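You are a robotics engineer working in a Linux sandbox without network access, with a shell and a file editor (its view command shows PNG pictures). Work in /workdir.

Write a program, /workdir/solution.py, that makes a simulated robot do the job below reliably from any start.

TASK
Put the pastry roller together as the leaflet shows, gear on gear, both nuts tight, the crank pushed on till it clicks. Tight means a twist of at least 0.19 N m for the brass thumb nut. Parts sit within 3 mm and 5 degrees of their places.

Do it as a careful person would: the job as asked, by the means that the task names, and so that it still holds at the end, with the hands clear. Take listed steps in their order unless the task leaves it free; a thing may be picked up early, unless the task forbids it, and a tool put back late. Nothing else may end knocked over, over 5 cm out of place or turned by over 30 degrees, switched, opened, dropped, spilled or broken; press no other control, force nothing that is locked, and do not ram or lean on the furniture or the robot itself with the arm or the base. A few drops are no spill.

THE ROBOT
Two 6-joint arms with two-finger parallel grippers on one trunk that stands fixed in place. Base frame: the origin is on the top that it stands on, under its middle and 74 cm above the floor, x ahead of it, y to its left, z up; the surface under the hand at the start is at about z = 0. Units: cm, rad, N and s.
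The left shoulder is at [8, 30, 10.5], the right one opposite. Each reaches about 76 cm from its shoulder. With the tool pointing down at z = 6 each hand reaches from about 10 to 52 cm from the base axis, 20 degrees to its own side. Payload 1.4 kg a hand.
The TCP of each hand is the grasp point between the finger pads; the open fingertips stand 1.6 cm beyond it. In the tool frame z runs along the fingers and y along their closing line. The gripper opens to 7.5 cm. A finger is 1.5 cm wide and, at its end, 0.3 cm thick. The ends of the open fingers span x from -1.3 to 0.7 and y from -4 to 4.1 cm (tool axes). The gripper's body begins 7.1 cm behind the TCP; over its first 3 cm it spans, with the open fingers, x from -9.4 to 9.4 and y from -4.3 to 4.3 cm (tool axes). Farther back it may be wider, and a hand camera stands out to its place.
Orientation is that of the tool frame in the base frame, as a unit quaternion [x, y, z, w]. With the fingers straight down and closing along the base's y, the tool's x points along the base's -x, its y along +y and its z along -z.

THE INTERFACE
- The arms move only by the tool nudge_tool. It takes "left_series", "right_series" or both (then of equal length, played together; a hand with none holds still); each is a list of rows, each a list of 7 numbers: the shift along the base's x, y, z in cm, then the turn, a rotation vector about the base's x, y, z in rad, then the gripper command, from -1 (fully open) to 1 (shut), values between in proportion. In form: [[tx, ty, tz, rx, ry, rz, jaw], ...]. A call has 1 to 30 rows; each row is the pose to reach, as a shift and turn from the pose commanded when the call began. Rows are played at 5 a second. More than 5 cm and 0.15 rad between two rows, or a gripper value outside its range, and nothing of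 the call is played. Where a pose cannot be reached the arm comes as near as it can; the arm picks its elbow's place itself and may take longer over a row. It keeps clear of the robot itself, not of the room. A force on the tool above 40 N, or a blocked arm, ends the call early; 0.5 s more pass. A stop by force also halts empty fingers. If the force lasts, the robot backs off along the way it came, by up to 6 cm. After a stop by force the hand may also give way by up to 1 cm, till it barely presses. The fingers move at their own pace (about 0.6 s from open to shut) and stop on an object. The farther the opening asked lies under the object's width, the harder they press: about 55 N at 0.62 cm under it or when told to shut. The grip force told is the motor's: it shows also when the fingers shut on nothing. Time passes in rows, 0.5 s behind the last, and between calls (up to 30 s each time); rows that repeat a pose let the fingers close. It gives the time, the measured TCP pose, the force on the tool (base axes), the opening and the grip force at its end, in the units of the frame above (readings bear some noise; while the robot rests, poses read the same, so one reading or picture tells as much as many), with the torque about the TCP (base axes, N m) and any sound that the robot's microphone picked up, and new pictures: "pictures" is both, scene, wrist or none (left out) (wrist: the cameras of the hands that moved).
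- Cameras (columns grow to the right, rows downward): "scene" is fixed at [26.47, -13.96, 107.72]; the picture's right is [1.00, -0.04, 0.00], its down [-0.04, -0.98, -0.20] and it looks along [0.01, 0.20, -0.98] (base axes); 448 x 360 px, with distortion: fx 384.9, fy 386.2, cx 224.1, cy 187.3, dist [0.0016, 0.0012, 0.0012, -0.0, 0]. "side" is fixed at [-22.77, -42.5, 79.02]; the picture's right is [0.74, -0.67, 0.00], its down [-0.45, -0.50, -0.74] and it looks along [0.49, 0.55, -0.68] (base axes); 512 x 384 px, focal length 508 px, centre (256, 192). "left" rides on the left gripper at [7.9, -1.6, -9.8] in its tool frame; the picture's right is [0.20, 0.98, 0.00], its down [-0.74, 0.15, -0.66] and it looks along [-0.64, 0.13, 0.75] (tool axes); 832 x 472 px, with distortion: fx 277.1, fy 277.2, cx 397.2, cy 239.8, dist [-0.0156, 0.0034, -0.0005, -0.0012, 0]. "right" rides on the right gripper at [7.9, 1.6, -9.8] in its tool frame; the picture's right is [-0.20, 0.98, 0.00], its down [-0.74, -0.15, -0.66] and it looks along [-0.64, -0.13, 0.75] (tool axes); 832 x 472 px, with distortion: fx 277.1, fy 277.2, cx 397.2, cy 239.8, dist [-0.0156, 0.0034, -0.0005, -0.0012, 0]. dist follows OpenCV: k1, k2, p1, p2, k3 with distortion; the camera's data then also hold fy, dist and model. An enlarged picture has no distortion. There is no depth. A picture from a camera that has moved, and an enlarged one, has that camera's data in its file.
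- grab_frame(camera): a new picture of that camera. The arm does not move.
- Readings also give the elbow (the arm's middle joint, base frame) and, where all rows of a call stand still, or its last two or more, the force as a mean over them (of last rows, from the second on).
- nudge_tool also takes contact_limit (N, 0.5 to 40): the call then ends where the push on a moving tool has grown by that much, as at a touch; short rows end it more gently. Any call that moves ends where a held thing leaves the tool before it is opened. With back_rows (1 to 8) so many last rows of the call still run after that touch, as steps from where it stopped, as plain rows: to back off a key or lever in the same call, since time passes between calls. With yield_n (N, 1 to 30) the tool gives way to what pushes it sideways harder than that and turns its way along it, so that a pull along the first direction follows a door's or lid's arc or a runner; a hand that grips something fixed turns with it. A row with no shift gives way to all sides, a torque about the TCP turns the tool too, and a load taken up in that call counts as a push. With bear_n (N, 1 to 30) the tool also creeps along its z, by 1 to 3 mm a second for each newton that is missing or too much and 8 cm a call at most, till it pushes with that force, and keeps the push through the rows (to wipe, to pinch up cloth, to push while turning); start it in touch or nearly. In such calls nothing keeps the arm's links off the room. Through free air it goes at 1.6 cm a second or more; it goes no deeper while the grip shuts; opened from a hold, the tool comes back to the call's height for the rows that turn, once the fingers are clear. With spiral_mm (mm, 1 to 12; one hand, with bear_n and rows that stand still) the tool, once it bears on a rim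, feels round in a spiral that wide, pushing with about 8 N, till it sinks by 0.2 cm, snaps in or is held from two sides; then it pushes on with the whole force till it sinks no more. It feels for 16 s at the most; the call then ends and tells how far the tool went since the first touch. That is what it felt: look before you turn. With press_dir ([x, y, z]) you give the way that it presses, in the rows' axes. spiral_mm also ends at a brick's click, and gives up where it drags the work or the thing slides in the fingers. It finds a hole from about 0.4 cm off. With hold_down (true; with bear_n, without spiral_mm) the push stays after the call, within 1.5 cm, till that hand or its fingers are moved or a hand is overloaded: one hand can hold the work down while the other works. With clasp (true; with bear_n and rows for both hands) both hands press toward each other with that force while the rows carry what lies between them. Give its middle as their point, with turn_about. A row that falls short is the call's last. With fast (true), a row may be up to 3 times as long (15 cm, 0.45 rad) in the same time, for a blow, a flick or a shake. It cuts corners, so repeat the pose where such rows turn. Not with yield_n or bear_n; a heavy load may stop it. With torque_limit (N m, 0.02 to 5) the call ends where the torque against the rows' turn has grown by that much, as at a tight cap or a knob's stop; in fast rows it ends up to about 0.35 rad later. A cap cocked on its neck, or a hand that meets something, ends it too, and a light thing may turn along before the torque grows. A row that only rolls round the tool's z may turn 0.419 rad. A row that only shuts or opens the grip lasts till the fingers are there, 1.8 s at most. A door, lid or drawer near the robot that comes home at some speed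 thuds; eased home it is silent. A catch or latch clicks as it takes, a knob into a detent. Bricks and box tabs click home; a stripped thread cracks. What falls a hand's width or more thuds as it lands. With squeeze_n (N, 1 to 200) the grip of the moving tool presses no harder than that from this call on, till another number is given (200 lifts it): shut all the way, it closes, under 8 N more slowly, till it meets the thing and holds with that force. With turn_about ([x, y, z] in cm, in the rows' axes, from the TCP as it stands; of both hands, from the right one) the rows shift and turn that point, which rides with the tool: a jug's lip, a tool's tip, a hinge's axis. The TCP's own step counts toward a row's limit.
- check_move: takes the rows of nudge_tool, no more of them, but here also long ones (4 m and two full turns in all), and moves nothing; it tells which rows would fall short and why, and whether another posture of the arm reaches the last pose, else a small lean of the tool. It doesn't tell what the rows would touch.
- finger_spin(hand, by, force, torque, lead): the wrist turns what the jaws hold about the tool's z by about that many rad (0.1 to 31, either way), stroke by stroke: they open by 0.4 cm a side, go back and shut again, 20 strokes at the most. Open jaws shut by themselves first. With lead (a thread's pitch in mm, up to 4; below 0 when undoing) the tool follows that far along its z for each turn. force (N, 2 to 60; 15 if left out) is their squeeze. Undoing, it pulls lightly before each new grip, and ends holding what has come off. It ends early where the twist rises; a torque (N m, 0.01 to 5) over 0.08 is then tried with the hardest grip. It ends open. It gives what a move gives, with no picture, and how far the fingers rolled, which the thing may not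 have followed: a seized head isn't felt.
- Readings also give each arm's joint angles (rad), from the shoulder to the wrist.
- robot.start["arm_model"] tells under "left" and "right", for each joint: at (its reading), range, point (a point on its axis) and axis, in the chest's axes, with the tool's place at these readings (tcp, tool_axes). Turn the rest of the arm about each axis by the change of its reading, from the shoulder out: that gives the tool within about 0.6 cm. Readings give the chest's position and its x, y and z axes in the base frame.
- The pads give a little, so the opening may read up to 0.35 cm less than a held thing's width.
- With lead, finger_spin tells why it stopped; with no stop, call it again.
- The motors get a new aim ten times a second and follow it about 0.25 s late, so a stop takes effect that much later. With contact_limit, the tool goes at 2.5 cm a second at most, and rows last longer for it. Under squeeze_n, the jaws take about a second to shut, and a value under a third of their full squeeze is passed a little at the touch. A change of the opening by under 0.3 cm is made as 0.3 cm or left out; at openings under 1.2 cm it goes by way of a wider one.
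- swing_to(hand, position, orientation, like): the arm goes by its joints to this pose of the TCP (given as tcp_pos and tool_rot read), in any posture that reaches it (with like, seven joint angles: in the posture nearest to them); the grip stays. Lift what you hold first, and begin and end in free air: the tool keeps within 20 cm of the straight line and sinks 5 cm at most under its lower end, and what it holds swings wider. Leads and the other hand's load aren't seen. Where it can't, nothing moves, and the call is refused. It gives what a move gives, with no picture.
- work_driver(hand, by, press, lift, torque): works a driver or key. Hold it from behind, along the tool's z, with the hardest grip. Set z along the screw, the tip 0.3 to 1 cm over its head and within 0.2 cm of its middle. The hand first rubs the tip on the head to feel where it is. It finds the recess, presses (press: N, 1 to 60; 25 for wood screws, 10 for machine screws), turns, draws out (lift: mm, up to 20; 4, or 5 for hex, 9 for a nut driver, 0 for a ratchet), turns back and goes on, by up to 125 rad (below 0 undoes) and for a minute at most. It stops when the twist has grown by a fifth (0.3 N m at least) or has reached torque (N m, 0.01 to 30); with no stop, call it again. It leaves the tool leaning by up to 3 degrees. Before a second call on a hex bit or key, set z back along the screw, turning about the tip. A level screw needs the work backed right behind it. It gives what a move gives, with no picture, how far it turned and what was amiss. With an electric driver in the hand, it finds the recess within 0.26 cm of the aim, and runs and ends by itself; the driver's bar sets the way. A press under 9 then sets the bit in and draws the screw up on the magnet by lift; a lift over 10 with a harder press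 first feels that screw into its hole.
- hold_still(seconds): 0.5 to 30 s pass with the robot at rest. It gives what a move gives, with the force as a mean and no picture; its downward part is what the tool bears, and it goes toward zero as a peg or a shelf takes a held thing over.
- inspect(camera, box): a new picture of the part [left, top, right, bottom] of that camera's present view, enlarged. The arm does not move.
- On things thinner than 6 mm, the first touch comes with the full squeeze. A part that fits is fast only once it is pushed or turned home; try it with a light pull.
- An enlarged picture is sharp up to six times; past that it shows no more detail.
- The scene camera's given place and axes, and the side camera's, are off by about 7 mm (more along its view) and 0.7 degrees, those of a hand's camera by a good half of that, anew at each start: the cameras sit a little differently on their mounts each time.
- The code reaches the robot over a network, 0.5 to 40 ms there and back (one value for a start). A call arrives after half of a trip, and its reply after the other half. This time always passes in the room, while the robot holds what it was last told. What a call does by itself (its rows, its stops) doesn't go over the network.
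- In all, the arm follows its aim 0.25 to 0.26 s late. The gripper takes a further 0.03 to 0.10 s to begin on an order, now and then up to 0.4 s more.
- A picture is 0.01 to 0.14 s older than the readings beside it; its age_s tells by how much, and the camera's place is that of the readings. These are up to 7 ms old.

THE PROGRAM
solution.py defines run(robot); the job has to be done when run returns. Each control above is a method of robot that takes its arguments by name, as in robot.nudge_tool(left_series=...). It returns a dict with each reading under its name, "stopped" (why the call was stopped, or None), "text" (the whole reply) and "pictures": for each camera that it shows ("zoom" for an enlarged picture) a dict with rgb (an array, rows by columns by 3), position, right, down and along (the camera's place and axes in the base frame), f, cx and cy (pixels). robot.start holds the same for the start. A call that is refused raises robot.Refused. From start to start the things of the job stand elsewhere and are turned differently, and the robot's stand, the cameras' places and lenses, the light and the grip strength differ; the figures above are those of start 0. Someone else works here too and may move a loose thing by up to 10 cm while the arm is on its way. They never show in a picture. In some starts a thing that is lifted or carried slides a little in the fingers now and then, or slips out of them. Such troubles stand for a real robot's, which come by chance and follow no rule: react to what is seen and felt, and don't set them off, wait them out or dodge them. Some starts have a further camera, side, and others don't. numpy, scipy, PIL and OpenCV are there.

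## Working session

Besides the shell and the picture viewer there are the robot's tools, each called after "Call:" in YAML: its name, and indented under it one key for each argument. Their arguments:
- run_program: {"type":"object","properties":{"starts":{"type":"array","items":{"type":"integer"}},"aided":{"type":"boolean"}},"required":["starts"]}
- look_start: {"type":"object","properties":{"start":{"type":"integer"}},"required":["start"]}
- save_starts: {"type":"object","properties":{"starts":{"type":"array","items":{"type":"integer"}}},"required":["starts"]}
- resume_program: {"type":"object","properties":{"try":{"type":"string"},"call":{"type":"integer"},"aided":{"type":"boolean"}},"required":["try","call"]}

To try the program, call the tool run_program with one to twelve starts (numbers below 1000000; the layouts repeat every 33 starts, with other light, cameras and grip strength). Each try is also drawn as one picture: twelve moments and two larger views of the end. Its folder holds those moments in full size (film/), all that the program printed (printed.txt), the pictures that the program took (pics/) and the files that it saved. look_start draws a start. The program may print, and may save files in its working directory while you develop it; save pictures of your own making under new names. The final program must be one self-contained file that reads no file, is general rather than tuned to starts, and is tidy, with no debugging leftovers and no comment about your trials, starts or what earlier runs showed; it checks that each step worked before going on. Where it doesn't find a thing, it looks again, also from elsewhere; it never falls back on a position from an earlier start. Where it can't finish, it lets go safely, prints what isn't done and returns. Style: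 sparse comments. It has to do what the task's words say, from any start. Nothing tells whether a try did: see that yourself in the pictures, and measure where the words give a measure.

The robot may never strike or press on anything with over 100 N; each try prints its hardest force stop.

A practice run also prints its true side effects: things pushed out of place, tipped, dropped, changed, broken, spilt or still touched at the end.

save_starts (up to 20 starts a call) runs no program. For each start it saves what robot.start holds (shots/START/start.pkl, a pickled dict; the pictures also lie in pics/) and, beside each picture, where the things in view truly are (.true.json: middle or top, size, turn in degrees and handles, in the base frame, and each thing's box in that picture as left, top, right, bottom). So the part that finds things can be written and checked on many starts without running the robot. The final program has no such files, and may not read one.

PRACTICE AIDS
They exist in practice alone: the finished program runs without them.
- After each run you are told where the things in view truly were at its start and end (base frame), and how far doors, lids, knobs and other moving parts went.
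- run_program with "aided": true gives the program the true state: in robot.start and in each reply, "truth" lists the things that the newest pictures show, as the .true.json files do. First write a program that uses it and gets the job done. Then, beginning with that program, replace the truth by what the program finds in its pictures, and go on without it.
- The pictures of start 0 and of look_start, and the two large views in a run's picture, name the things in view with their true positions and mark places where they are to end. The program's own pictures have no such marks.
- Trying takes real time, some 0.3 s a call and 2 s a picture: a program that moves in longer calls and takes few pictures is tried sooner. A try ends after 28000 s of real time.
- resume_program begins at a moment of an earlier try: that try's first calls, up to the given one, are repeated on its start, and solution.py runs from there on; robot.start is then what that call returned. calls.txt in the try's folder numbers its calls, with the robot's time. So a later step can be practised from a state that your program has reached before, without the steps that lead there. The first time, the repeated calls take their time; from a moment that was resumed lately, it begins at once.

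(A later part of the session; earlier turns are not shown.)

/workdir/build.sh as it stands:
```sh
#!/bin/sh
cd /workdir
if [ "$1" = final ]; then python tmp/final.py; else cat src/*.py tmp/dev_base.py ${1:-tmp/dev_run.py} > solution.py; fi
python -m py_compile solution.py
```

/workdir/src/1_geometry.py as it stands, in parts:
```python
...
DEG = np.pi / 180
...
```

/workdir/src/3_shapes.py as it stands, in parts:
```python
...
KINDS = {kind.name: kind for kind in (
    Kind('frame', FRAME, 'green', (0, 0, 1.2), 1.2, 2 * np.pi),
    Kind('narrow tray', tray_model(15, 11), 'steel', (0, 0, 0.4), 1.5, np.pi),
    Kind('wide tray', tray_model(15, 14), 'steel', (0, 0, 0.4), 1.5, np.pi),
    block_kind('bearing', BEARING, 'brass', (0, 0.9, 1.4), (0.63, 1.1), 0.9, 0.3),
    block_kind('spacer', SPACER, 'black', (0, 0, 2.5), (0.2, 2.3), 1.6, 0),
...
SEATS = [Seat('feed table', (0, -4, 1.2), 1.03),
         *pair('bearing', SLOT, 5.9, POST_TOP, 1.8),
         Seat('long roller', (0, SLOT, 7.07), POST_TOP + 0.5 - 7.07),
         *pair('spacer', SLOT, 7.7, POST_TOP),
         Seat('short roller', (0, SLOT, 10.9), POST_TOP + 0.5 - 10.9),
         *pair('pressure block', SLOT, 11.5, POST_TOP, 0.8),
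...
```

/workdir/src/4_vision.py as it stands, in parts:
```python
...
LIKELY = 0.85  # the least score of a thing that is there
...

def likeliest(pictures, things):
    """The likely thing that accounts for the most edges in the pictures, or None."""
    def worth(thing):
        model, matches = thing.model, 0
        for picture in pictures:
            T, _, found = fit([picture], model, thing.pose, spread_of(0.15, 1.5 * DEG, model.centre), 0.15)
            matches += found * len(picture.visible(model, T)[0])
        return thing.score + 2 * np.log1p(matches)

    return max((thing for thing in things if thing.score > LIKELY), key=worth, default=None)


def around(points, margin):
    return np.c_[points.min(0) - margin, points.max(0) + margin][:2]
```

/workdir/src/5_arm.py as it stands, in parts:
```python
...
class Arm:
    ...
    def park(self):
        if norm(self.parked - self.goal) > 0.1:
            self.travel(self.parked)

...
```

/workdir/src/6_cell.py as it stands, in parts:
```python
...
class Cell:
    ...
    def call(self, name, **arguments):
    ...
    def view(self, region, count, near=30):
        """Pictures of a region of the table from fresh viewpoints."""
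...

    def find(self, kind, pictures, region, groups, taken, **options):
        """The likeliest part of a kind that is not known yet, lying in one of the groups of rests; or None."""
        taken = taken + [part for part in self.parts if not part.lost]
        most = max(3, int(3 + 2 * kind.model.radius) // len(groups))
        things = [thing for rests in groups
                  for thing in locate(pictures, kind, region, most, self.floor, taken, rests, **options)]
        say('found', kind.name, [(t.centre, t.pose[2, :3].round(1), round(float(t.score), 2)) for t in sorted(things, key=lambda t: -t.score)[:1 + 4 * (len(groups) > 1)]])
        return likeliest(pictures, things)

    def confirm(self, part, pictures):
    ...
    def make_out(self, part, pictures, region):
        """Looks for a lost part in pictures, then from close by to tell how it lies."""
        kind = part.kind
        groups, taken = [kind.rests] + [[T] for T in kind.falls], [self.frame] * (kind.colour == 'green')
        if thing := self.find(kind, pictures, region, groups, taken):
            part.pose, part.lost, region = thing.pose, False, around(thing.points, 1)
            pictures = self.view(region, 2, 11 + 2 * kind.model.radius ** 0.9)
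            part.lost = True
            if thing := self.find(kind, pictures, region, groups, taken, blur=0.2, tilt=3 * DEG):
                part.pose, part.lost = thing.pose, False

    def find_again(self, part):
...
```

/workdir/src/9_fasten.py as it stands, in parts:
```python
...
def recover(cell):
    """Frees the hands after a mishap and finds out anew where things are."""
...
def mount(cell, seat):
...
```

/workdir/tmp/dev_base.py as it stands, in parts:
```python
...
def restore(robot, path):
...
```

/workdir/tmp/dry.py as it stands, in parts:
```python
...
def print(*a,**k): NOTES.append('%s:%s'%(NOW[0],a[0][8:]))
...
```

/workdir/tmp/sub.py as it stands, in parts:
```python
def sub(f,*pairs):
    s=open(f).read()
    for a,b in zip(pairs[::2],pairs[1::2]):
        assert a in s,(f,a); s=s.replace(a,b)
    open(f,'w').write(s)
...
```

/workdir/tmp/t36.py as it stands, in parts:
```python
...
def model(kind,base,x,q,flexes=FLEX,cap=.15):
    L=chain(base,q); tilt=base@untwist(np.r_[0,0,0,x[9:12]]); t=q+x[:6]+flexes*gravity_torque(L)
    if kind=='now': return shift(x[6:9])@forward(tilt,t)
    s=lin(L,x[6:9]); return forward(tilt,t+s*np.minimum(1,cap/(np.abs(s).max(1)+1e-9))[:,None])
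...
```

```bash
cd /workdir && cat src/8_parts.py
```

```text
# ---------------------------------------------------------- choosing grips

def ease(arm, part, tools, away, opening):
    """How freely the open hand gets to each tool pose from a shift away; -inf where it can't."""
    shape, tools = tools.shape[:-2], tools.reshape(-1, 4, 4)
    _, firsts, copies = np.unique(tools.round(2) + 0.0, axis=0, return_index=True, return_inverse=True)
    q = arm.joints_for(np.array([np.eye(4), shift(away)])[:, None] @ tools[firsts])
    slack = np.minimum.reduce([arm.leeway(q), q[..., 2] + 1.05, 1.25 - np.abs(q[..., 4])]).min(0)
    gaps = np.where((slack > 0.075 * arm.cell.caution) & ~arm.shuns(q[1]), 0.6, -1)
    least = 0.25 * arm.cell.caution - 0.175
    for postures in q:
        good = gaps > least
        if good.any():
            gaps[good] = np.minimum(gaps[good], arm.gaps(postures[good], min(opening, 7.5), [part], False, 0.7, True))
    scores = 2 * np.minimum(slack, 0.25) + np.minimum(0.5 * gaps, 5 * gaps) + np.abs(tools[firsts, 2, 2])
    return np.where(gaps > least, scores, -np.inf)[copies].reshape(shape)


def lying_ease(cell, part, poses):
    """By pose, then arm and grip."""
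    tools = poses[:, None] @ part.kind.grips
    return np.hstack([ease(arm, part, tools, 4 * Z, part.kind.width + cell.spare) for arm in cell.arms])


def righting_ease(cell, part, poses):
    """By pose, then arm and pinch; far more for pinches that come from nearer the part's top."""
    kind, scores = part.kind, np.empty((len(poses), 2, len(part.kind.pinches)))
    for (i, arm), span in itertools.product(enumerate(cell.arms), set(kind.spans)):
        tools = poses[:, None] @ kind.pinches[kind.spans == span]
        scores[:, i, kind.spans == span] = ease(arm, part, tools, 4 * Z, span + cell.spare)
    return (scores - 10 * bool(kind.falls) * kind.pinches[:, 2, 2]).reshape(len(poses), -1)


def seat_ease(cell, part, seat, grips):
    """By twin, then arm and grip; less where the camera would have a poor view of the seat's mouth."""
    tools, out = seat.pose @ part.kind.twins[:, None] @ grips, cell.frame.pose[:3, :3] @ seat.out
    mouth, away, scores = seat.pose[:3, 3] + (seat.depth + 0.4) * seat.out, (seat.depth - seat.release + 0.5) * out, []
    for arm in cell.arms:
        eyes = (tools @ arm.mount)[..., :3, 3] + seat.depth * seat.out
        poor = 1.5 * cell.assembly.hides(mouth, eyes, 0.25) + 0.7 * np.maximum(0, 4 - cell.assembly.distance(eyes))
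        released = shift(seat.release * out) @ cell.frame.pose @ tools
        scores.append(ease(arm, part, released, away, part.kind.width + 0.7) - poor)
    return np.hstack(scores)


def free_spots(cell, part, count, rests):
    """Poses in which a part can be laid in a tray or on the table between the trays, and a bonus for room."""
    random, sides = np.random.default_rng(0), [thing.centre[1] for thing in cell.trays + [cell.frame]]
    poses = flat(*random.uniform((10, min(sides) - 12, 0), (45, max(sides) + 12, 2 * np.pi), (6000, 3)).T)
    poses = poses @ np.array(rests)[random.integers(len(rests), size=len(poses))]
    points = apply(poses, thinned(part.model.points, 50))
    in_tray = np.any([tray.covers(points, -1.8).all(1) for tray in cell.trays], 0)
    between_trays = ~np.any([tray.covers(points, 1.5).any(1) for tray in cell.trays], 0)
    between_trays &= (poses[:, 1, 3] > min(sides)) & (poses[:, 1, 3] < max(sides))
    poses[in_tray, 2, 3] += TRAY_FLOOR
    poses = poses[(in_tray | between_trays) & (points[..., 0].min(1) > TABLE[0][0] + 1)][:6 * count]
    room = clearance([(part.model, poses)], cell.things([part, *cell.trays]) + cell.pegs, 3, floor=False)
    bonus = 0.2 * room - 0.05 * np.maximum(0, 20 - norm(poses[:, :2, 3]))
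    return poses[room > 1.2][:count], bonus[room > 1.2][:count, None]


def plan(cell, seat, parts):
    """A part for a seat, the arm and grip, and either its twin in the seat or a spot from which it can get there."""
    taking = np.vstack([lying_ease(cell, part, part.pose[None]) for part in parts])
    part = parts[taking.max(1).argmax()]
    seating = seat_ease(cell, part, seat, part.kind.grips)
    worth, spot = np.where(seating > seating.max() - 1.2, seating, -np.inf).max(0), None
    if not np.isfinite(taking + worth).any():
        spots, bonus = free_spots(cell, part, 200, part.kind.rests)
        laying = lying_ease(cell, part, spots) + bonus
        for _ in range(3):
            onward = (laying + (laying + worth).max(1, keepdims=True)) / 3
            worth = onward.max(0)
            if np.isfinite(taking + worth).any():
                spot = spots[onward[:, np.argmax(taking.max(0) + worth)].argmax()]
                break
        else:
            part.lost, part.awkward, cell.caution = True, cell.caution < 0.6, cell.caution / 2
            raise Failed(f'no hand can bring the {part.kind.name} to its place')
    best = np.argmax(taking.max(0) + worth)
    arm, grip = divmod(best, len(part.kind.grips))
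    twin = part.kind.twins[seating[:, best].argmax()]
    return parts[taking[:, best].argmax()], cell.arms[arm], part.kind.grips[grip], twin, spot


# ------------------------------------------------------- taking and laying

# Ways in which a part may lie off in the fingers: sunk, slide, swing, and the share of edges that settles it
OFF_CENTRE = 0, 0.6, 8, 0.33
SLIPS = (0.25, 0.2, 4, 0.6), (0.7, 0.3, 4, 0.55), OFF_CENTRE, (0, 0.9, 30, 0)


def see_held(cell, arm, doubt, picture=None, slips=SLIPS, least=0.2):
    """Whether the part can be made out in the fingers, about as thought or slid; if so, its grip is refined."""
    part, expected, M = arm.held, arm.tool @ arm.grip, inv(arm.grip)
    picture = picture or arm.look(apply(expected, part.model.points), 1.5)
    picture.blockers, best, most = cell.things(), 0.0, 12
    for sunk, slide, swing, enough in ((0, doubt, 15 * doubt, 0.58), *slips):
        prior = shift(0, 0, -sunk) @ expected
        spread = spread_of((slide, 0.05, slide), np.array([0.8, swing, 0.8]) * DEG, M[:3, 3] + M[:3, 2], M[:3, :3])
        starts = [capture([picture], part.model, prior, spread, blur, 300) for blur in (0.1, 0.3) if slide > doubt]
        for T in starts or [prior]:
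            T, _, found = fit([picture], part.model, T, spread, max(0.1, 1.5 * doubt), prior)
            swung = norm(twist(inv(expected) @ T)[3:])  # a flat face fits as well when mirrored far round
            matches = found * len(picture.visible(part.model, T)[0]) / min(1 + 4 * swung ** 2, 1.7)
            say('see_held', slide, round(found, 2), twist(inv(expected) @ T) * [1, 1, 1, 57, 57, 57], round(matches))
            if found > 1.12 * best and matches > 1.12 * most:
                best, most, part.pose = found, matches, T
        if best > max(enough, least):
            break
    if best > least:
        arm.grip = inv(arm.tool) @ part.pose
    return best > least


def seize(arm, part, grip, width):
    """Closes the open fingers round a part, and tells whether they hold it."""
    opened = arm.width
    arm.jaws(0)
    say('gripped', arm.opening, arm.miss())
    if abs(arm.opening + 0.1 - width) > 0.3:
        arm.jaws(opened)
        return False
    arm.held, arm.grip, arm.hold_width, arm.trim = part, inv(arm.tool) @ part.pose, arm.opening, np.zeros(6)
    arm.grip[1, 3] -= (arm.grip @ grip)[1, 3]
    return True


def pick(cell, arm, part, grip, width):
    cell.other(arm).park()
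    arm.width, arm.trim = min(7.5, width + cell.spare), np.zeros(6)
    arm.travel(arm.nearest(shift(0, 0, 4) @ part.pose @ grip))
    if not cell.confirm(part, [arm.look(part.points, 1.5)]):
        raise Failed(f'the {part.kind.name} is not where it was')
    if arm.width < width + 1.2:
        arm.reach(shift(0, 0, 2) @ part.pose @ grip, 0.1)
    arm.reach(part.pose @ grip, 0.15)
    part.lost = True
    if norm(arm.miss()) > 0.6:
        raise Failed(f'the hand did not get down to the {part.kind.name}')
    if not seize(arm, part, grip, width):
        raise Failed(f'the fingers did not close on the {part.kind.name}')
    plain = part.model.radius < 4 and not part.tipped and cell.caution == 1
    if not see_held(cell, arm, 0.15, slips=[OFF_CENTRE], least=0.44 if plain else 0.2):
        cell.caution *= 0.9
        let_go(arm, cell.spare, 5 * Z)
        raise Failed(f'the {part.kind.name} cannot be made out in the fingers')
    part.lost = False
    arm.line(shift(0, 0, 4) @ arm.tool)


def let_go(arm, spare, away):
    arm.release()
    arm.jaws(arm.hold_width + 0.08 + spare)
    arm.trim = np.zeros(6)
    arm.line(shift(away) @ arm.pose_at(arm.goal), 1.2)


def lay_down(cell, arm, spot, sure=True):
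    """Unless it is sure to stay as laid, the part has to be found anew."""
    part = arm.held
    arm.travel(arm.nearest(shift(0, 0, 4) @ spot @ inv(arm.grip)), settle=True)
    arm.learn(0.8)
    seen = see_held(cell, arm, 0.1)
    arm.line(shift(0, 0, -0.2) @ spot @ inv(arm.grip), 0.6, settle=True)
    say('laid', arm.miss())
    let_go(arm, cell.spare, 5 * Z)
    part.pose, part.lost = spot, not (seen and sure)


def on_edge(part, spots, grip):
    """The spots, tilted a little where that spares the hand a steep lean; let go there, the part drops into place."""
    along, centre = (spots @ inv(grip))[:, :3, 2], shift(part.model.centre)
    tilt = np.clip(np.arccos(np.clip(-along[:, 2], -1, 1)) - 36 * DEG, 0, 15 * DEG)
    tilted = spots @ centre
    tilted[:, :3, :3] = rot(unit(np.cross(along, -Z)) * tilt[:, None]) @ tilted[:, :3, :3]
    return spots @ inv(resting(part.model, spots)) @ resting(part.model, tilted @ inv(centre))


def put_aside(cell, arm):
    """Lays the held part down upright, or else so that it can be taken from nearer its top."""
    part = arm.held
    sides = [T for T in part.kind.falls if T[2, 2] < 0.5]
    as_held = [resting(part.model, turn(Y, np.pi) @ pose(arm.grip[:3, :3]))]
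    for rests in filter(len, (part.kind.rests, sides, as_held)):
        spots, bonus = free_spots(cell, part, 500, rests)
        tilted = on_edge(part, spots, arm.grip) if len(part.kind.falls) else spots
        scores = ease(arm, part, tilted @ inv(arm.grip), 4 * Z, arm.hold_width + cell.spare) + bonus[:, 0]
        best = [i for i in np.argsort(-scores)[:120] if np.isfinite(scores[i])]
        if best:
            onward = lying_ease if rests is part.kind.rests else righting_ease
            scores[best] += onward(cell, part, spots[best]).max(1, initial=-50)
            return lay_down(cell, arm, tilted[max(best, key=scores.__getitem__)], sure=False)
    raise Failed(f'there is no place to lay the {part.kind.name}')


def set_straight(cell, part):
    """Takes a part that is tipped or hemmed in by any pinch, until it stands upright with room about it."""
    for attempt in itertools.count():
        if not (len(part.kind.pinches) and (part.tipped or part.awkward)):
            return
        part.awkward = False
        scores = righting_ease(cell, part, part.pose[None])[0]
        if attempt == 5 or not np.isfinite(scores).any():
            part.lost, cell.caution = True, cell.caution / 2
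            raise Failed(f'the {part.kind.name} could not be set straight')
        arm, best = divmod(scores.argmax(), len(part.kind.pinches))
        say('RIGHT', part.kind.name, arm, part.pose[2, :3], part.kind.pinches[best][:3, 2], part.kind.spans[best], (part.pose @ part.kind.pinches[best])[:3, 2])
        pick(cell, cell.arms[arm], part, part.kind.pinches[best], part.kind.spans[best])
        put_aside(cell, cell.arms[arm])
        cell.find_lost()


def fetch(cell, seat):
    """Takes a part for a seat in a grip that fits there, laying it down for a new grip if need be."""
    parts = [part for part in cell.parts if part.kind is seat.kind and part.seat is None]
    for _ in range(5):
        cell.find_lost()
        for part in parts:
            set_straight(cell, part)
        part, arm, grip, twin, spot = plan(cell, seat, parts)
        say('FETCH', part.kind.name, arm.side, grip[:3, 3], grip[:3, 2], rotvec(twin[:3, :3]) / DEG, spot is not None and (spot[:2, 3], heading(spot) / DEG))
        pick(cell, arm, part, grip, part.kind.width)
        if spot is None:
            return Fitting(cell, arm, seat, twin)
        lay_down(cell, arm, spot)
    raise Failed(f'the {seat.kind.name} could not be taken')


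# ------------------------------------------------------------ fitting parts

class Fitting:
    """Bringing the part in an arm's fingers into its seat."""

    def __init__(self, cell, arm, seat, twin):
        self.cell, self.arm, self.seat, self.part, self.landmark = cell, arm, seat, arm.held, cell.assembly
        scores = seat_ease(cell, arm.held, seat, inv(arm.grip)[None])[:, cell.arms.index(arm)]
        self.twin = arm.held.kind.twins[scores.argmax()] if np.isfinite(scores).any() else twin

    @property
    def place(self):
        return self.cell.frame.pose @ self.seat.pose

    @property
    def outward(self):
        return self.place[:3, :3] @ self.seat.out

    def tool(self, out):
        """The tool pose that holds the part so many cm out of its seat."""
        return self.place @ shift(np.multiply.outer(out, self.seat.out)) @ self.twin @ inv(self.arm.grip)

    def offset(self):
        return (inv(self.place) @ self.arm.tool @ self.arm.grip)[:3, 3]

    def out(self):
        return self.offset() @ self.seat.out

    def push(self, force):
        """What to add to the aims to push the part inward."""
        return self.arm.yielding(self.arm.goal, self.place[:3, 3], -force * self.outward)

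    def see(self, doubt, least=0.25):
        """Measures the held part and the frame about its seat in one picture."""
        cell, arm, seat, part = self.cell, self.arm, self.seat, self.part
        mouth = shift((seat.depth - 1) * self.outward) @ self.place
        picture = arm.look(np.vstack(apply(np.array([mouth, arm.tool @ arm.grip]), part.model.points)), 1 + 12 * doubt)
        if not see_held(cell, arm, 0.03 + doubt / 6, picture if doubt < 0.1 else None):
            raise Failed(f'the {part.kind.name} cannot be made out in the fingers')
        centre = (inv(cell.frame.pose) @ mouth)[:3, 3]
        level = flat(*mouth[:2, 3], heading(mouth), FEET) @ shift(-centre * [1, 1, 0])
        spread = spread_of((doubt, doubt, 0.02), np.array([0.25, 0.25, 4 * doubt]) * DEG, centre)
        T, found = cell.fit_frame([picture], level, spread, 1.5 * doubt, [part])
        if found > least:
            cell.place_frame(T)
        return found > least

    def lowest(self):
        """How deep the fingers can go with the part and still open."""
        outs = np.linspace(0, self.seat.release + 0.7 * (self.seat.release > 0), 10)
        q = self.arm.joints_for(self.tool(outs))
        gaps = np.where(self.arm.leeway(q) > 0, self.arm.gaps(q, self.part.kind.width + 0.7, load=False), -1)
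        say('lowest', gaps, self.arm.leeway(q).min())
        if gaps.max() < -0.15:
            raise Failed(f'the {self.part.kind.name} sits badly in the fingers')
        return outs[np.argmax(gaps >= min(0.15, gaps.max()))]

    def feel_round(self, T, radius):
        """Circles about a tool pose with a light push."""
        angles = 0.1 * radius * np.sin(np.arange(13) * np.pi / 3)
        waggle = self.place @ turn(self.seat.out, angles) @ inv(self.place)
        circle = shift(radius * np.vstack([spokes(self.outward, 12), 0 * Z])) @ waggle @ T
        self.arm.play(self.arm.nearest(circle), self.push(1 if self.seat.out is Z else 4))

    def sink(self, out, enough, step, aside=np.eye(4)):
        """Aims the part at so many cm out and tells whether it got in far enough; if need be, it feels round."""
        self.arm.line(aside @ self.tool(out), step)
        for radius in (0.25, 0.5, 0.8):
            say('after', self.offset(), self.arm.reading['force'])
            if self.out() < enough:
                break
            self.feel_round(aside @ self.tool(out), radius)
        return self.out() < enough

    def caught(self):
        """Whether the seat holds the part from all sides."""
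        places, T = [], self.arm.pose_at(self.arm.goal)
        for aside in 0.9 * spokes(self.outward, 3):
            self.arm.line(shift(aside) @ T)
            places.append(self.offset())
        self.arm.line(T, settle=True)
        say('caught', norm(places - np.mean(places, 0)).mean(), np.array(places).ravel())
        return norm(places - np.mean(places, 0)).mean() < 0.35

    def approach(self, least):
        """Brings the part before its seat, and tells whether the frame can be made out there."""
        self.lowest()
        self.cell.other(self.arm).park()
        self.arm.travel(self.arm.nearest(self.tool(self.seat.depth + self.seat.wait)), settle=True)
        self.arm.learn(0.8)
        return self.see(0.4, least) or self.see(0.9)

    def enter(self):
        """Lines the part up by sight and brings it into the mouth of its seat."""
        arm, depth = self.arm, self.seat.depth
        if not self.approach(0.25):
            self.cell.find_frame()
            if not self.approach(0.14):
                raise Failed(f'the seat of the {self.part.kind.name} cannot be made out')
        across = unit(np.cross(self.outward, self.part.centre - arm.camera[:3, 3]))
        along = np.cross(self.outward, across)
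        for aside in shift(0.25 * np.array([0 * Z, 0 * Z, along, -along, across, -across])):
            self.lowest()
            arm.reach(self.tool(depth + 0.4), 0.3)
            self.see(0.08)
            arm.reach(aside @ self.tool(depth + 0.3))
            say('before', self.offset())
            if self.sink(depth - 0.8, depth - 0.45, 0.3, aside) and (self.part.model is not NUT or self.caught()):
                return
            arm.line(self.tool(depth + 0.8))
            self.see(0.25)
        raise Failed(f'the {self.part.kind.name} did not go in')

    def lower(self):
        """Whether the part slides down its seat as far as the fingers can follow."""
        seat = self.seat
        if self.part.model is PRESSURE and self.out() > seat.depth - 0.7:  # its flange may lie on the roller's end
            self.feel_round(self.tool(seat.depth - 0.8), 0.25)
            say('felt', self.offset())
        *stages, last = np.linspace(seat.depth - 0.8, self.lowest(), int((seat.depth - seat.release) / 2.7) + 2)[1:]
        say('seated', last)
        return (all(self.sink(out, out + 0.7, 0.7) for out in stages)
                and self.sink(last - 0.2, last + 0.25 + 0.5 * seat.release, 0.7))

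    def leave(self, spare, height):
        let_go(self.arm, spare, height * Z)
        self.cell.join(self.part, self.seat.pose @ self.twin)

    def gauge(self):
        """How far the part is seen to stand out of its seat; None if it is not there."""
        cell, seat, part, frame = self.cell, self.seat, self.part, self.cell.frame.pose
        picture = self.arm.look(apply(self.place, part.model.points), 4)
        picture.blockers = cell.things([cell.frame, *cell.mounted]) + [(part.model, part.pose)]
        spread = spread_of(0.25, (0.3 * DEG, 0.3 * DEG, DEG), seat.pose[:3, 3])
        seen = fit([picture], self.landmark, frame, spread, 0.35)[0]
        picture.blockers = [(model, seen @ inv(frame) @ T) for model, T in cell.things([part])]
        poses = seen @ seat.pose @ part.kind.twins
        home = poses[merit([picture], part.model, poses, 0.4).argmax()]
        spread = spread_of(0.06 + 0.4 * seat.out, (2 + 3 * seat.out) * DEG)
        starts = home, capture([picture], part.model, home, spread, 0.25, 200)
        T, found = best_fit([picture], part.model, starts, spread, 0.15, home)
        say('gauge', part.kind.name, round(found, 2), twist(inv(home) @ T) * [1, 1, 1, 57, 57, 57], (inv(self.place) @ seen @ seat.pose)[:3, 3])
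        out = (inv(home) @ T)[:3, 3] @ seat.out
        return out if found > 0.35 and out > -0.4 else None

    def reach_in(self, out, spare):
        """Brings the empty fingers, so much wider than the part, to where they would hold it so many cm out."""
        self.arm.width = self.part.kind.width + spare
        self.arm.travel(self.arm.nearest(self.tool(self.seat.depth + 3)), settle=True)
        self.arm.learn(0.8)
        self.arm.line(self.tool(max(out, self.seat.release)), settle=True)

    def take_back(self, out):
        """Draws the part out again, if the fingers find it about so many cm out of its seat."""
        arm, part, above = self.arm, self.part, self.tool(self.seat.depth + 3)
        self.reach_in(out, 1.1)
        part.pose = self.tool(out) @ arm.grip
        if seize(arm, part, inv(arm.grip), part.kind.width):
            self.cell.join(part, None)
            part.lost = False
        arm.line(above, 0.7)

    def check(self, allowed):
        """Sees that the part is home: looks again if in doubt, presses it down if proud, or else draws it out."""
        arm, part, seen = self.arm, self.part, []
        for attempt in range(6):
            if (out := self.gauge()) is not None:
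                if out < allowed:
                    return
                seen.append(out)
            if out is not None and attempt % 2 and self.seat.out is Z:
                self.reach_in(0, -0.9)
                arm.line(self.tool(self.seat.depth + 3))
            else:
                arm.face(thinned(part.points, 20), 12, 24, 0.3)
        if not seen:
            self.cell.join(part, None)
            part.lost = True
        if part.model not in (NUT, CRANK):
            self.take_back(min(seen, default=self.seat.release))
        raise Failed(f'the {part.kind.name} is not in its place')

    def set_in(self):
        for _ in range(3):
            self.enter()
            if self.lower():
                return self.leave(0.7, max(2.5, self.seat.depth - self.out() + 2))
            self.arm.line(self.tool(self.seat.depth + 1), 0.7)
        raise Failed(f'the {self.part.kind.name} stuck on its way in')
```

```bash
cd /workdir && sed -n 115,238p src/3_shapes.py; cat tmp/x21.py; cat tmp/dev_base.py; cat tmp/x1.py; cat tmp/t45.py
```

```text
    return shift(-apply(poses, np.vstack(model.corners))[..., 2].min(-1)[..., None] * Z) @ poses


class Kind:
    """A sort of thing. anchor: a point of a telling colour; period: of its turn about z; rests: how it lies."""

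    def __init__(self, name, model, colour, anchor, step, period, rests=(0,)):
        self.name, self.model, self.colour, self.anchor, self.step = name, model, colour, anchor, step
        self.period, self.rests = period, resting(model, turns(X, rests))
        self.falls, self.pinches, self.spans = [], np.empty((0, 4, 4)), []

    def handled(self, width, grips, twins, weight=0.3):
        """width: between the fingers; twins: turns that leave it as good in its seat."""
        self.width, self.grips, self.twins, self.weight = width, grips, twins, weight
        return self

    def tipping(self, about_x, about_y, *pinches):
        """How else it can lie after a fall, and how it can be taken then or when hemmed in."""
        self.falls = [resting(self.model, turn(axis, angle * DEG))
                      for axis, angles in ((X, about_x), (Y, about_y)) for angle in angles]
        self.pinches, self.spans = map(np.array, zip(*itertools.chain(*pinches)))
        return self

    def leans(self):
        """Evenly spread ways in which it can lie when propped up by something low."""
        ups = unit(np.random.default_rng(0).normal(size=(600, 3)))
        poses, kept = resting(self.model, pose(rot(unit(np.cross(ups, Z)) * np.arccos(ups[:, 2:])))), []
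        heights, mirror = apply(poses, self.model.centre[None])[:, 0, 2], [-1, -1, 1] if self.period <= np.pi else 1
        for i in np.flatnonzero(heights < heights.min() + 2.5):
            if np.all(np.minimum(norm(ups[kept] - ups[i]), norm(ups[kept] - ups[i] * mirror)) > 0.35):
                kept.append(i)
        return poses[kept]

    def apart(self, A, B):
        """About how far the surface moves from one pose to the other, symmetry aside."""
        M = inv(A) @ B
        swing = abs((heading(M) + self.period / 2) % self.period - self.period / 2) if self.period else 0
        return norm(apply(M, self.model.centre[None])[0] - self.model.centre) + self.model.radius * (
            swing + norm(M[:3, 2] - Z))


class Thing:
    def __init__(self, kind, T, score=0.0):
        self.kind, self.model, self.pose, self.score = kind, kind.model, T, score
        self.seat, self.lost, self.awkward = None, False, False

    @property
    def centre(self):
        return apply(self.pose, self.model.centre[None])[0]

    @property
    def points(self):
        return apply(self.pose, self.model.points)

    @property
    def tipped(self):
        return len(self.kind.falls) > 0 and self.pose[2, 2] < 0.9

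    def covers(self, spots, margin=0.3):
        """Whether spots lie within its footprint."""
        sides = ConvexHull(self.points[:, :2]).equations
        return (spots[..., :2] @ sides[:, :2].T + sides[:, 2]).max(-1) < margin


def block_kind(name, model, colour, anchor, spot, middle, shallow, falls=(90, 180)):
    holds = grips((90, 270), spot, range(-30, 41, 10))
    return Kind(name, model, colour, anchor, 0.4, np.pi).handled(2.7, holds, HALF_TURNS).tipping(
        falls, (90,), pinches(middle * Z, X, 2.7, shallow), pinches(middle * Z, Y, 3.4, shallow))


def roller_kind(name, model):
    holds = np.vstack([grips((0, 180), (ahead, -0.4), range(-20, 21, 10)) for ahead in (0, 2.8)])
    return Kind(name, model, 'black', (-10.6, 0, 0.8), 0.5, 2 * np.pi).handled(
        3.6, holds, turns(X, range(-30, 31, 10)), 3)


HALF_TURNS = turns(Z, (0, 180))
KINDS = {kind.name: kind for kind in (
    Kind('frame', FRAME, 'green', (0, 0, 1.2), 1.2, 2 * np.pi),
    Kind('narrow tray', tray_model(15, 11), 'steel', (0, 0, 0.4), 1.5, np.pi),
    Kind('wide tray', tray_model(15, 14), 'steel', (0, 0, 0.4), 1.5, np.pi),
    block_kind('bearing', BEARING, 'brass', (0, 0.9, 1.4), (0.63, 1.1), 0.9, 0.3),
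    block_kind('spacer', SPACER, 'black', (0, 0, 2.5), (0.2, 2.3), 1.6, 0),
    block_kind('pressure block', PRESSURE, 'red', (0, 0, 1.1), (0.1, 1.25), 0.72, 0.5, (90,)),
    roller_kind('long roller', LONG_ROLLER),
    roller_kind('short roller', SHORT_ROLLER),
    Kind('feed table', FEED_TABLE, 'grey', (0, 0, 7.3), 0.8, np.pi)
    .handled(4.2, np.vstack([grips((0, 180), (ahead, 6.3)) for ahead in (0, 2.5)]), HALF_TURNS, 1)
    .tipping((91.5, 180), (), *[pinches((0, y, 7), Z, 1.0) for y in (-0.8, 0.8)],
             *[pinches((x, 0, 1.5), X, 0.4) for x in (-5, 5)]),
    Kind('cap', CAP, 'green', (0, 0, 0.9), 0.4, np.pi)
    .handled(1.8, grips((90, 270), (0.1, 0.95)), HALF_TURNS)
    .tipping((), (90,), pinches(0.55 * Z, Y, 7.0, 0.65), pinches(0.55 * Z, X, 1.8, 0.65)),
    Kind('nut', NUT, 'brass', (0.7, 0, 1.3), 0.3, 0)
    .handled(2.56, grips(range(0, 360, 30), (0, 0.9), [-14]), turns(Z, range(0, 360, 15)))
    .tipping((40, 90, 180), (), *[pinches(1.05 * Z, axis, 2.56, 0.55) for axis in rot(np.outer((0, 1, 2), Z)) @ X]),
    Kind('crank', CRANK, 'green', (1.2, 0, 0.5), 0.4, 2 * np.pi, (0, 180))
    .handled(2.2, np.vstack(shift(4.7, 4.4, 0) @ turns(X, (0, 180))[:, None] @ grips((0, 180), (0, 0))),
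             turns(X, range(0, 360, 15)))
    .tipping((), (), pinches(1.17 * X, X, 2.35)))}


class Seat:
    """A part's place in the frame's axes. It enters depth cm out, and the fingers fit in as far as release cm out."""

    def __init__(self, name, place, depth, release=0.0, out=Z):
        self.kind, self.pose, self.depth, self.release = KINDS[name], shift(place), depth, release
        self.out, self.wait = out, 3.4 if self.kind.width == 2.7 else 1.5


def pair(name, y, z, entry, release=0.0):
    return [Seat(name, (side * CHEEK, y, z), entry - z, release) for side in (-1, 1)]


SEATS = [Seat('feed table', (0, -4, 1.2), 1.03),
         *pair('bearing', SLOT, 5.9, POST_TOP, 1.8),
         Seat('long roller', (0, SLOT, 7.07), POST_TOP + 0.5 - 7.07),
         *pair('spacer', SLOT, 7.7, POST_TOP),
         Seat('short roller', (0, SLOT, 10.9), POST_TOP + 0.5 - 10.9),
         *pair('pressure block', SLOT, 11.5, POST_TOP, 0.8),
         *pair('cap', SLOT, 12.94, STUD_TOP),
         *pair('nut', STUD, 14.04, STUD_TOP, 0.55),
         Seat('crank', (10.7, SLOT, 7.07), 1.6, out=X)]

def run(robot):
    c = restore(robot, '/workdir/runs/039_start177/state_751.pkl')
    c.call('hold_still', seconds=0.5)
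    for p in c.parts: p.lost, p.awkward = False, True
    mount(c, SEATS[13])
    for a in c.arms: a.park()


# ---- development only
import pickle, time, os, traceback
np.set_printoptions(precision=2, suppress=True, linewidth=200)
NAMES={'brass bearing':'bearing','spacer block':'spacer','pressure block':'pressure block','long-axle roller':'long roller','short-axle roller':'short roller','feed table':'feed table','cheek cap':'cap','crank':'crank','brass thumb nut':'nut','dough roller frame':'frame'}
LOG = {'calls': 0, 'time': 0.0, 'pics': [], 'truth': None}
_call, _look = Cell.call, Arm.look
def call(self, name, **kw):
    r = _call(self, name, **kw); LOG['calls'] += 1; before = LOG['time']; LOG['time'] = r.get('time', LOG['time'])
    if name == 'nudge_tool':
        n = len(kw.get('left_series') or kw.get('right_series'))
        extra = [l for l in r['text'].split('\n') if l.strip() and not l.startswith(('left_', 'right_', 'time:', 'chest', 'truth'))]
        extra = [l for l in extra if 'joints allow' not in l]; keys = {k: r[k] for k in r if not k.startswith(('left', 'right', 'chest')) and k not in ('stopped', 'text', 'time', 'truth', 'pictures')}
        if LOG['time'] - before < n * .2 + .35 or extra or keys: say('  note', n, round(LOG['time'] - before, 2), extra, keys)
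    for k, p in (r.get('pictures') or {}).items(): LOG['last'] = p
    if r.get('truth'): LOG['truth'] = r['truth']
    if r.get('stopped') or 'ound' in str(r.get('text'))and 'sound' in str(r.get('text')).lower(): say('  !', name, r.get('stopped'), [l for l in r['text'].split('\n') if 'sound' in l.lower()])
    return r
def look(self, *a, **k):
    p = _look(self, *a, **k); n = len(LOG['pics']); LOG['pics'].append(n); p.number = LOG['calls']
    os.makedirs('shots', exist_ok=True)
    d = dict(LOG['last']); d['rgb'] = cv2.imencode('.png', np.asarray(d['rgb'], np.uint8))[1]
    pickle.dump(dict(data=d, side=self.side, q=self.q, opening=self.opening, camera=self.camera, tool=self.tool, white=self.white, truth=LOG['last'] and LOG['truth'],
        held=self.held and (self.held.kind.name, self.grip), things=[(t.kind.name, t.pose) for t in [self.cell.frame] + self.cell.parts if t and t is not self.held]), open('shots/%04d.pkl' % LOG['calls'], 'wb'))
    return p
Cell.call, Arm.look = call, look
T0 = time.time()
def say(*a):
    with open('log.txt', 'a') as f: print('[%d %.0fs %.0f]' % (LOG['calls'], LOG['time'], time.time() - T0), *a, file=f)
_print = print
def print(*a, **k):
    _print(*a, **k)
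    if 'file' not in k: say('PRINT', *a)
def save(c, name=''):
    th = lambda t: {**{k: v for k, v in t.__dict__.items() if k not in ('kind', 'model')}, 'kind': t.kind.name}
    keep = 'errors goal aim lead trim width grip hold_width white given_mount used lens base'.split()
    st = dict(frame=th(c.frame), trays=[th(t) for t in c.trays], parts=[th(t) for t in c.parts], calls=LOG['calls'], pegs=[T for _, T in c.pegs],
              arms=[{**{k: getattr(a, k) for k in keep}, 'q': a.q, 'opening': a.opening, 'held': a.held and c.parts.index(a.held)} for a in c.arms])
    pickle.dump(st, open('state_%d.pkl' % LOG['calls'], 'wb')); say('saved', name)
def restore(robot, path):
    st = pickle.load(open(path, 'rb')); now = robot.start
    class Fake: start = pickle.load(open('/workdir/shots/0/start.pkl', 'rb'))
    c = Cell(Fake); c.robot = robot; c.fixtures = [TRUNK, FAR_SIDE]; LOG['calls'] = st['calls']
    def th(d):
        t = Thing(KINDS[d['kind']], d['pose']); t.__dict__.update({k: v for k, v in d.items() if k != 'kind'}); return t
    c.frame, c.trays, c.parts = th(st['frame']), [th(d) for d in st['trays']], [th(d) for d in st['parts']]
    for a, d in zip(c.arms, st['arms']):
        a.__dict__.update(d); a.calibrate(a.errors); a.held = None if d['held'] is None else c.parts[d['held']]
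        a.housing = camera_model(a.given_mount); a.finger_sighting = True
    c.join(c.parts[0], c.parts[0].seat); c.pegs = [(PEGS, T) for T in st.get('pegs', [])]
    return c

def truth(c, *names):
    t = c.call('grab_frame', camera='scene').get('truth') or []
    t = t if isinstance(t, list) else t['things']
    F = [x for x in t if 'frame' in x['name']]
    if F:
        F = flat(*F[0]['centre'][:2], F[0]['yaw'] * DEG)
        print('   TRUE', '; '.join(f"{x['name'][-9:]} {apply(inv(F), np.array([x['centre']]))[0].round(1)} {x.get('foot_top_z')} t{x.get('tilt')}" for x in t if x['name'] in NAMES and np.all(np.abs(apply(inv(F), np.array([x['centre']]))[0][:2]) < (20, 8)) and 'frame' not in x['name']))

_mount, _recover, _move_frame = mount, recover, move_frame
def truth_all(c):
    t = c.call('grab_frame', camera='scene').get('truth') or []
    t = t if isinstance(t, list) else t['things']
    say('   ALL', '; '.join(f"{x['name'][-9:]} {x['centre']} y{x['yaw']:.0f} t{x.get('tilt')}" for x in t if x['name'] in NAMES))
def move_frame(cell):
    say('survey', [len(a.sightings) for a in cell.arms], cell.frame.pose[:2, 3], round(heading(cell.frame.pose) / DEG, 1)); save(cell, 'survey')
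    _move_frame(cell)
def mount(cell, seat):
    save(cell, 'SEAT %d' % SEATS.index(seat))
    _mount(cell, seat)
def recover(cell):
    truth_all(cell); save(cell, 'mishap'); _recover(cell)
exec(open('/workdir/tmp/off2.py').read())
say=lambda *a:print('   ',*a) if a[0]=='confirm' else 0
d='/workdir/runs/046_start341/'
for pair in ((188,191),(198,200)):
    c=state(d+'state_171.pkl'); p=[p for p in c.parts if p.lost][0]; k=p.kind
    pics=[shot(d+'shots/%04d.pkl'%n,c) for n in pair]; region=np.array([35.5,30.6])[:,None]+[-3,3]
    nut=min([q for q in c.parts if q.kind.name=='nut'],key=lambda q:q.centre[0])
    f=lambda th:[(t.centre.round(1),t.pose[2,:3].round(1),round(float(t.score),2)) for t in th[:2]]
    c.confirm(nut,pics); print(nut.lost,nut.centre)
    print('all taken',f(locate(pics,k,region,12,c.floor,[q for q in c.parts if not q.lost],k.leans,.2,10*DEG)))
    nut.pose[:2,3]=37.9,30.1; nut.lost=False
    print('true nut',f(locate(pics,k,region,12,c.floor,[q for q in c.parts if not q.lost],k.leans,.2,10*DEG)))
    for name,xy in (('nut',(35,30.6)),('bearing',(43.5,30.2)),('bearing',(39.5,30)),('crank',(40,37)),('spacer',(33,27)),('spacer',(35,30))):
        K=KINDS[name]; print('neg',name,f(locate(pics,K,np.array(xy)[:,None]+[-1.5,1.5],12,c.floor,[],K.leans,.2,10*DEG))[:1])
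```

```bash
cd /workdir && cat src/9_fasten.py
```

```text
# ----------------------------------------------------------- nuts and crank

NUT_HOLD = shift(0, 0, 0.25) @ KINDS['nut'].grips[0]
SEATED_TWIST, TIGHT_TWIST = 0.17, 0.45  # N m as read, with the wrist's own friction


def swing(arm, T):
    """The yaws of the longest free clockwise stroke about a nut's seat."""
    yaws = np.arange(360, -360, -4) * DEG
    q, above = (arm.joints_for(T @ shift(0, 0, z) @ turn(Z, yaws) @ NUT_HOLD) for z in (0, 3))
    good = arm.leeway(q) > 0.05
    for postures in (q, above):
        good &= arm.gaps(postures, 3.7, [arm.cell.frame, *arm.cell.mounted]) > 0.3
    runs = [list(run) for reached, run in itertools.groupby(range(len(yaws)), good.__getitem__) if reached]
    run = max(runs, key=len, default=[])
    if len(run) < 10:
        raise Failed('the hand cannot turn the nut')
    return np.linspace(yaws[run[0]], yaws[run[-1]], len(run) // 5 + 2)


def draw_tight(arm, T, yaws):
    """Turns a seated nut with the full grip until the twist is well over what is asked."""
    arm.jaws(0)
    yaw, felt = yaws[0], [0, 0]
    while yaw > yaws[-1] + 0.2 and arm.opening > 2:
        yaw -= np.clip(0.5 * (TIGHT_TWIST - felt[-1]), 0.03, 0.2)
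        arm.play(arm.nearest(T @ turn(Z, yaw) @ NUT_HOLD), lead=False)
        felt.append(arm.reading['wrist_torque'][2])
        say('tight', (yaws[0] - yaw) / DEG, arm.reading['wrist_torque'], arm.opening)
        if np.mean(felt[-2:]) > TIGHT_TWIST:
            return True
    return False


def set_on_stud(fitting):
    fitting.enter()
    fitting.arm.line(fitting.tool(fitting.seat.release - 0.3), 0.5)
    say('on stud', fitting.offset())
    fitting.leave(1.1, 2.5)


def tighten(fitting):
    """Runs a nut down with a grip that slips when it seats, and draws it tight."""
    T, width, arm = fitting.place, fitting.part.kind.width, fitting.arm
    yaws = swing(arm, T)
    back, forth = (arm.nearest(T @ shift(0, 0, z) @ turn(Z, yaws) @ NUT_HOLD) for z in (0, -0.15))
    arm.width = width + 1.1
    arm.travel(arm.nearest(shift(0, 0, 2.5) @ arm.pose_at(back[0])))
    arm.line(arm.pose_at(back[0]), settle=True)
    arm.learn(0.8)
    seated, empty, tight = False, 0, False
    for stroke in range(1, 46):
        if (seated or stroke % 3 == 0) and (fitting.gauge() or 0) < (0.3 if seated else 0.01 * stroke):
            tight = draw_tight(arm, T, yaws)
        else:
            arm.width = width - 0.35
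            arm.play([arm.goal, *forth[1:]], fast=True)
            say('stroke', stroke, arm.reading['wrist_torque'], arm.reading['finger_force'], arm.opening, arm.miss(), (arm.goal - arm.q)[5])
        empty = empty + 1 if arm.opening < width - 0.3 else 0
        seated = empty > 0 or arm.reading['wrist_torque'][2] > SEATED_TWIST
        if tight or empty > 1:
            break
        arm.width = width + 1.1
        arm.play([arm.goal, *back[np.argmin(norm(back - arm.goal))::-1]], fast=True)
    arm.jaws(width + 1.1)
    arm.line(shift(0, 0, 3) @ arm.tool)
    if not tight:
        raise Failed('the nut did not get tight')


def push_on(fitting):
    """Pushes the crank along its axle, harder step by step, until it clicks."""
    arm, cell = fitting.arm, fitting.cell
    fitting.enter()
    cell.sounds = ''
    arm.line(fitting.tool(0), 0.3)
    for force in range(4, 37, 4):
        arm.play([arm.goal] * 2, fitting.push(force), lead=False)
        say('push', force, fitting.offset(), arm.reading['force'], arm.opening)
        clicked = 'snap' in cell.sounds or 'click' in cell.sounds
        if clicked or fitting.out() < -2.5:
            break
    arm.play([arm.goal] * 2)
    if not clicked:
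        arm.line(fitting.tool(fitting.seat.depth + 1), 0.5)
        raise Failed('the crank did not click')
    fitting.leave(1.2, 4)


# ------------------------------------------------------------------ the job

def withdraw(arm):
    """Takes a hand straight up, out of whatever it was doing."""
    arm.trim = np.zeros(6)
    arm.play(arm.q)
    if not arm.held and (arm.opening < 2 or arm.reading['finger_force'] > 2):
        arm.jaws(max(2, arm.opening + 1.1))
    arm.line(shift(0, 0, np.clip(21 - arm.tool[2, 3], 0, 10)) @ arm.tool, 1.5)
    arm.rezero()


def recover(cell):
    """Frees the hands after a mishap and finds out anew where things are."""
    for arm in cell.arms:
        if norm(arm.goal - arm.parked) > 0.1:
            withdraw(arm)
    cell.find_frame()
    for arm in cell.arms:
        arm.park()
        arm.rezero()
    for arm in cell.arms:
        if arm.held:
            put_aside(cell, arm)


def persist(cell, step, attempts, remedy=None):
    """Carries out a step, anew after each mishap."""
    for attempt in range(attempts):
        try:
            if attempt and remedy:
                remedy(cell)
            return step()
        except MISHAPS as trouble:
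            print(f'Mishap: {trouble}.')
    raise Failed('too many mishaps')


def mount(cell, seat):
    name, fitting, cell.caution = seat.kind.name, None, 1.0
    insert, allowed = {'nut': (set_on_stud, seat.depth), 'crank': (push_on, 0.45)}.get(name, (Fitting.set_in, 0.3))
    for arm in cell.arms:
        arm.barred.clear()

    def step():
        nonlocal fitting
        if fitting is None or fitting.part.seat is None:
            fitting = fetch(cell, seat)
            insert(fitting)
        fitting.check(allowed)
        if name == 'nut':
            tighten(fitting)
            cell.find_frame()

    persist(cell, step, 10, recover)


def run(robot):
    cell, left = Cell(robot), list(SEATS)
    try:
        persist(cell, cell.survey, 4)
        persist(cell, lambda: move_frame(cell), 4, recover)
        while left:
            mount(cell, left[0])
            left.pop(0)
        print('The pastry roller is put together.')
    except Failed as trouble:
        print(f'Stopped: {trouble}. Not mounted: {", ".join(seat.kind.name for seat in left)}.')
    for arm in cell.arms:
        try:
            if left:
                withdraw(arm)
            if arm.held:
                put_aside(cell, arm)
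            arm.park()
        except MISHAPS as trouble:
            print(f'The {arm.side} hand stays where it is: {trouble}.')
```

```bash
cd /workdir/tmp && cat > ed.py <<'EOF'
from sub import *
f='../src/6_cell.py'
sub(f,"def find(self, kind, pictures, region, groups, taken, **options):","def find(self, kind, pictures, region, groups, taken, least=LIKELY, **options):")
sub(f,"        return likeliest(pictures, things)\n","        return likeliest(pictures, things, least)\n")
sub(f,"""        if thing := self.find(kind, pictures, region, groups, taken):
            part.pose, part.lost, region = thing.pose, False, around(thing.points, 1)
            pictures = self.view(region, 2, 11 + 2 * kind.model.radius ** 0.9)
            part.lost = True
            if thing := self.find(kind, pictures, region, groups, taken, blur=0.2, tilt=3 * DEG):
                part.pose, part.lost = thing.pose, False
""","""        if not (thing := self.find(kind, pictures, region, groups, taken, LIKELY - 0.1)):
            return
        part.pose, part.lost, region = thing.pose, False, around(thing.points, 1)
        pictures = self.view(region, 2, 11 + 2 * kind.model.radius ** 0.9)
        part.lost = True
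        thing = self.find(kind, pictures, region, groups, taken, blur=0.2, tilt=3 * DEG)
        score = thing.score if thing else LIKELY
        if score < 1 and kind.model.radius < 4:
            groups = np.array_split(kind.leans, 4)
            thing = self.find(kind, pictures, region, groups, taken, score + 0.15, blur=0.2, tilt=10 * DEG) or thing
        if thing:
            part.pose, part.lost = thing.pose, False
""")
f='../src/4_vision.py'
sub(f,"def likeliest(pictures, things):","def likeliest(pictures, things, least=LIKELY):")
sub(f,"if thing.score > LIKELY), key=worth","if thing.score > least), key=worth")
EOF
cat sub.py; python ed.py; cat off2.py; cd ..; python - <<'EOF'
exec(open('/workdir/tmp/off2.py').read())
for k in KINDS.values(): print(k.name, round(k.model.radius,2), len(k.falls), len(k.leans) if k.model.radius<4 else '')
EOF
```

```text
def sub(f,*pairs):
    s=open(f).read()
    for a,b in zip(pairs[::2],pairs[1::2]):
        assert a in s,(f,a); s=s.replace(a,b)
    open(f,'w').write(s)
def cut(f,a,b,new):
    s=open(f).read();i=s.index(a);j=s.index(b,i) if b else len(s);open(f,'w').write(s[:i]+new+s[j:])
exec(open('/workdir/tmp/lib.py').read())
class Fake: start = pickle.load(open('/workdir/shots/0/start.pkl', 'rb'))
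def state(path):
    st = pickle.load(open(path, 'rb'))
    c = Cell(Fake); c.fixtures = [TRUNK, FAR_SIDE]
    def th(d):
        t = Thing(KINDS[d['kind']], d['pose']); t.__dict__.update({k: v for k, v in d.items() if k != 'kind'}); return t
    c.frame, c.trays, c.parts = th(st['frame']), [th(d) for d in st['trays']], [th(d) for d in st['parts']]
    for a, d in zip(c.arms, st['arms']):
        a.__dict__.update(d); a.calibrate(a.errors); a.held = None if d['held'] is None else c.parts[d['held']]
        a.housing = camera_model(a.given_mount)
    c.join(c.parts[0], c.parts[0].seat); c.pegs = [(PEGS, T) for T in st.get('pegs', [])]
    return c
def shot(path, c=None):
    s = pickle.load(open(path, 'rb')); d = dict(s['data']); d['rgb'] = cv2.imdecode(d['rgb'], -1)
    p = Picture(d, s['camera'], [(fingers_model(round(s['opening'], 1)), s['tool']), (PALM, s['tool'])], s['white']); p.s = s; p.q = s['q']
    if c: p.arm = c.arms[s['side'] == 'right']; p.arm.update(p)
    return p
def laststate(run): return sorted(glob.glob(f'/workdir/runs/{run}/state_*.pkl'), key=lambda f: int(f.split('_')[-1][:-4]))
frame 14.76 0 
narrow tray 18.61 0 
wide tray 20.53 0 
bearing 2.35 3 31
spacer 2.88 3 31
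pressure block 2.29 2 31
long roller 12.0 0 
short roller 10.83 0 
feed table 7.38 2 
cap 3.66 1 22
nut 1.97 3 31
crank 4.95 0 
```

```bash
cd /workdir/tmp && cat > ed.py <<'EOF'
from sub import *
f='../src/4_vision.py'
sub(f,"    return max((thing for thing in things if thing.score > least), key=worth, default=None)\n",
"""    things = [thing for thing in things if thing.score > least]
    return max([thing for thing in things if thing.score > LIKELY] or things, key=worth, default=None)
""")
EOF
python ed.py; cat > x21.py <<'EOF'

def run(robot):
    c = restore(robot, '/workdir/runs/046_start341/state_171.pkl')
    c.call('hold_still', seconds=0.5)
    recover(c)
    mount(c, SEATS[1])
    mount(c, SEATS[2])
    for a in c.arms: a.park()
EOF
cd ..; ./build.sh tmp/x21.py; grep -n "saved\|PRINT" runs/046_start341/log.txt; sed -n 165,175p runs/046_start341/calls.txt | cut -c1-150
```

```text
21:[64 239s 296] saved survey
44:[141 391s 494] saved SEAT 0
77:[162 439s 557] saved SEAT 1
85:[170 460s 583] PRINT Mishap: the bearing slipped from the fingers.
87:[171 460s 584] saved mishap
127:[267 813s 1008] PRINT Mishap: the bearing was not found again.
129:[268 813s 1014] saved mishap
150:[331 1062s 1353] PRINT Mishap: the bearing is not where it was.
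152:[332 1062s 1354] saved mishap
183:[420 1394s 1956] PRINT Mishap: the bearing was not found again.
185:[421 1394s 1960] saved mishap
194:[441 1461s 2026] PRINT Mishap: the bearing is not where it was.
196:[442 1461s 2026] saved mishap
223:[516 1744s 2354] PRINT Mishap: the bearing is not where it was.
225:[517 1744s 2355] saved mishap
263:[593 2036s 2692] PRINT Mishap: the bearing is not where it was.
265:[594 2036s 2692] saved mishap
295:[679 2347s 3074] PRINT Mishap: the bearing was not found again.
297:[680 2347s 3079] saved mishap
308:[705 2434s 3230] PRINT Mishap: the fingers did not close on the bearing.
310:[706 2434s 3231] saved mishap
325:[757 2616s 3464] PRINT Mishap: the bearing is not where it was.
326:[757 2616s 3464] PRINT Stopped: too many mishaps. Not mounted: bearing, bearing, long roller, spacer, spacer, short roller, pressure block, pressure block, cap, cap, nut, nut, crank.
165 449.2 s inspect
166 454.0 s nudge_tool
167 455.2 s nudge_tool
168 455.2 s inspect
169 457.0 s nudge_tool
170 459.5 s nudge_tool
171 459.5 s grab_frame
172 460.3 s nudge_tool
173 461.6 s nudge_tool
174 463.4 s nudge_tool
175 466.5 s nudge_tool
```

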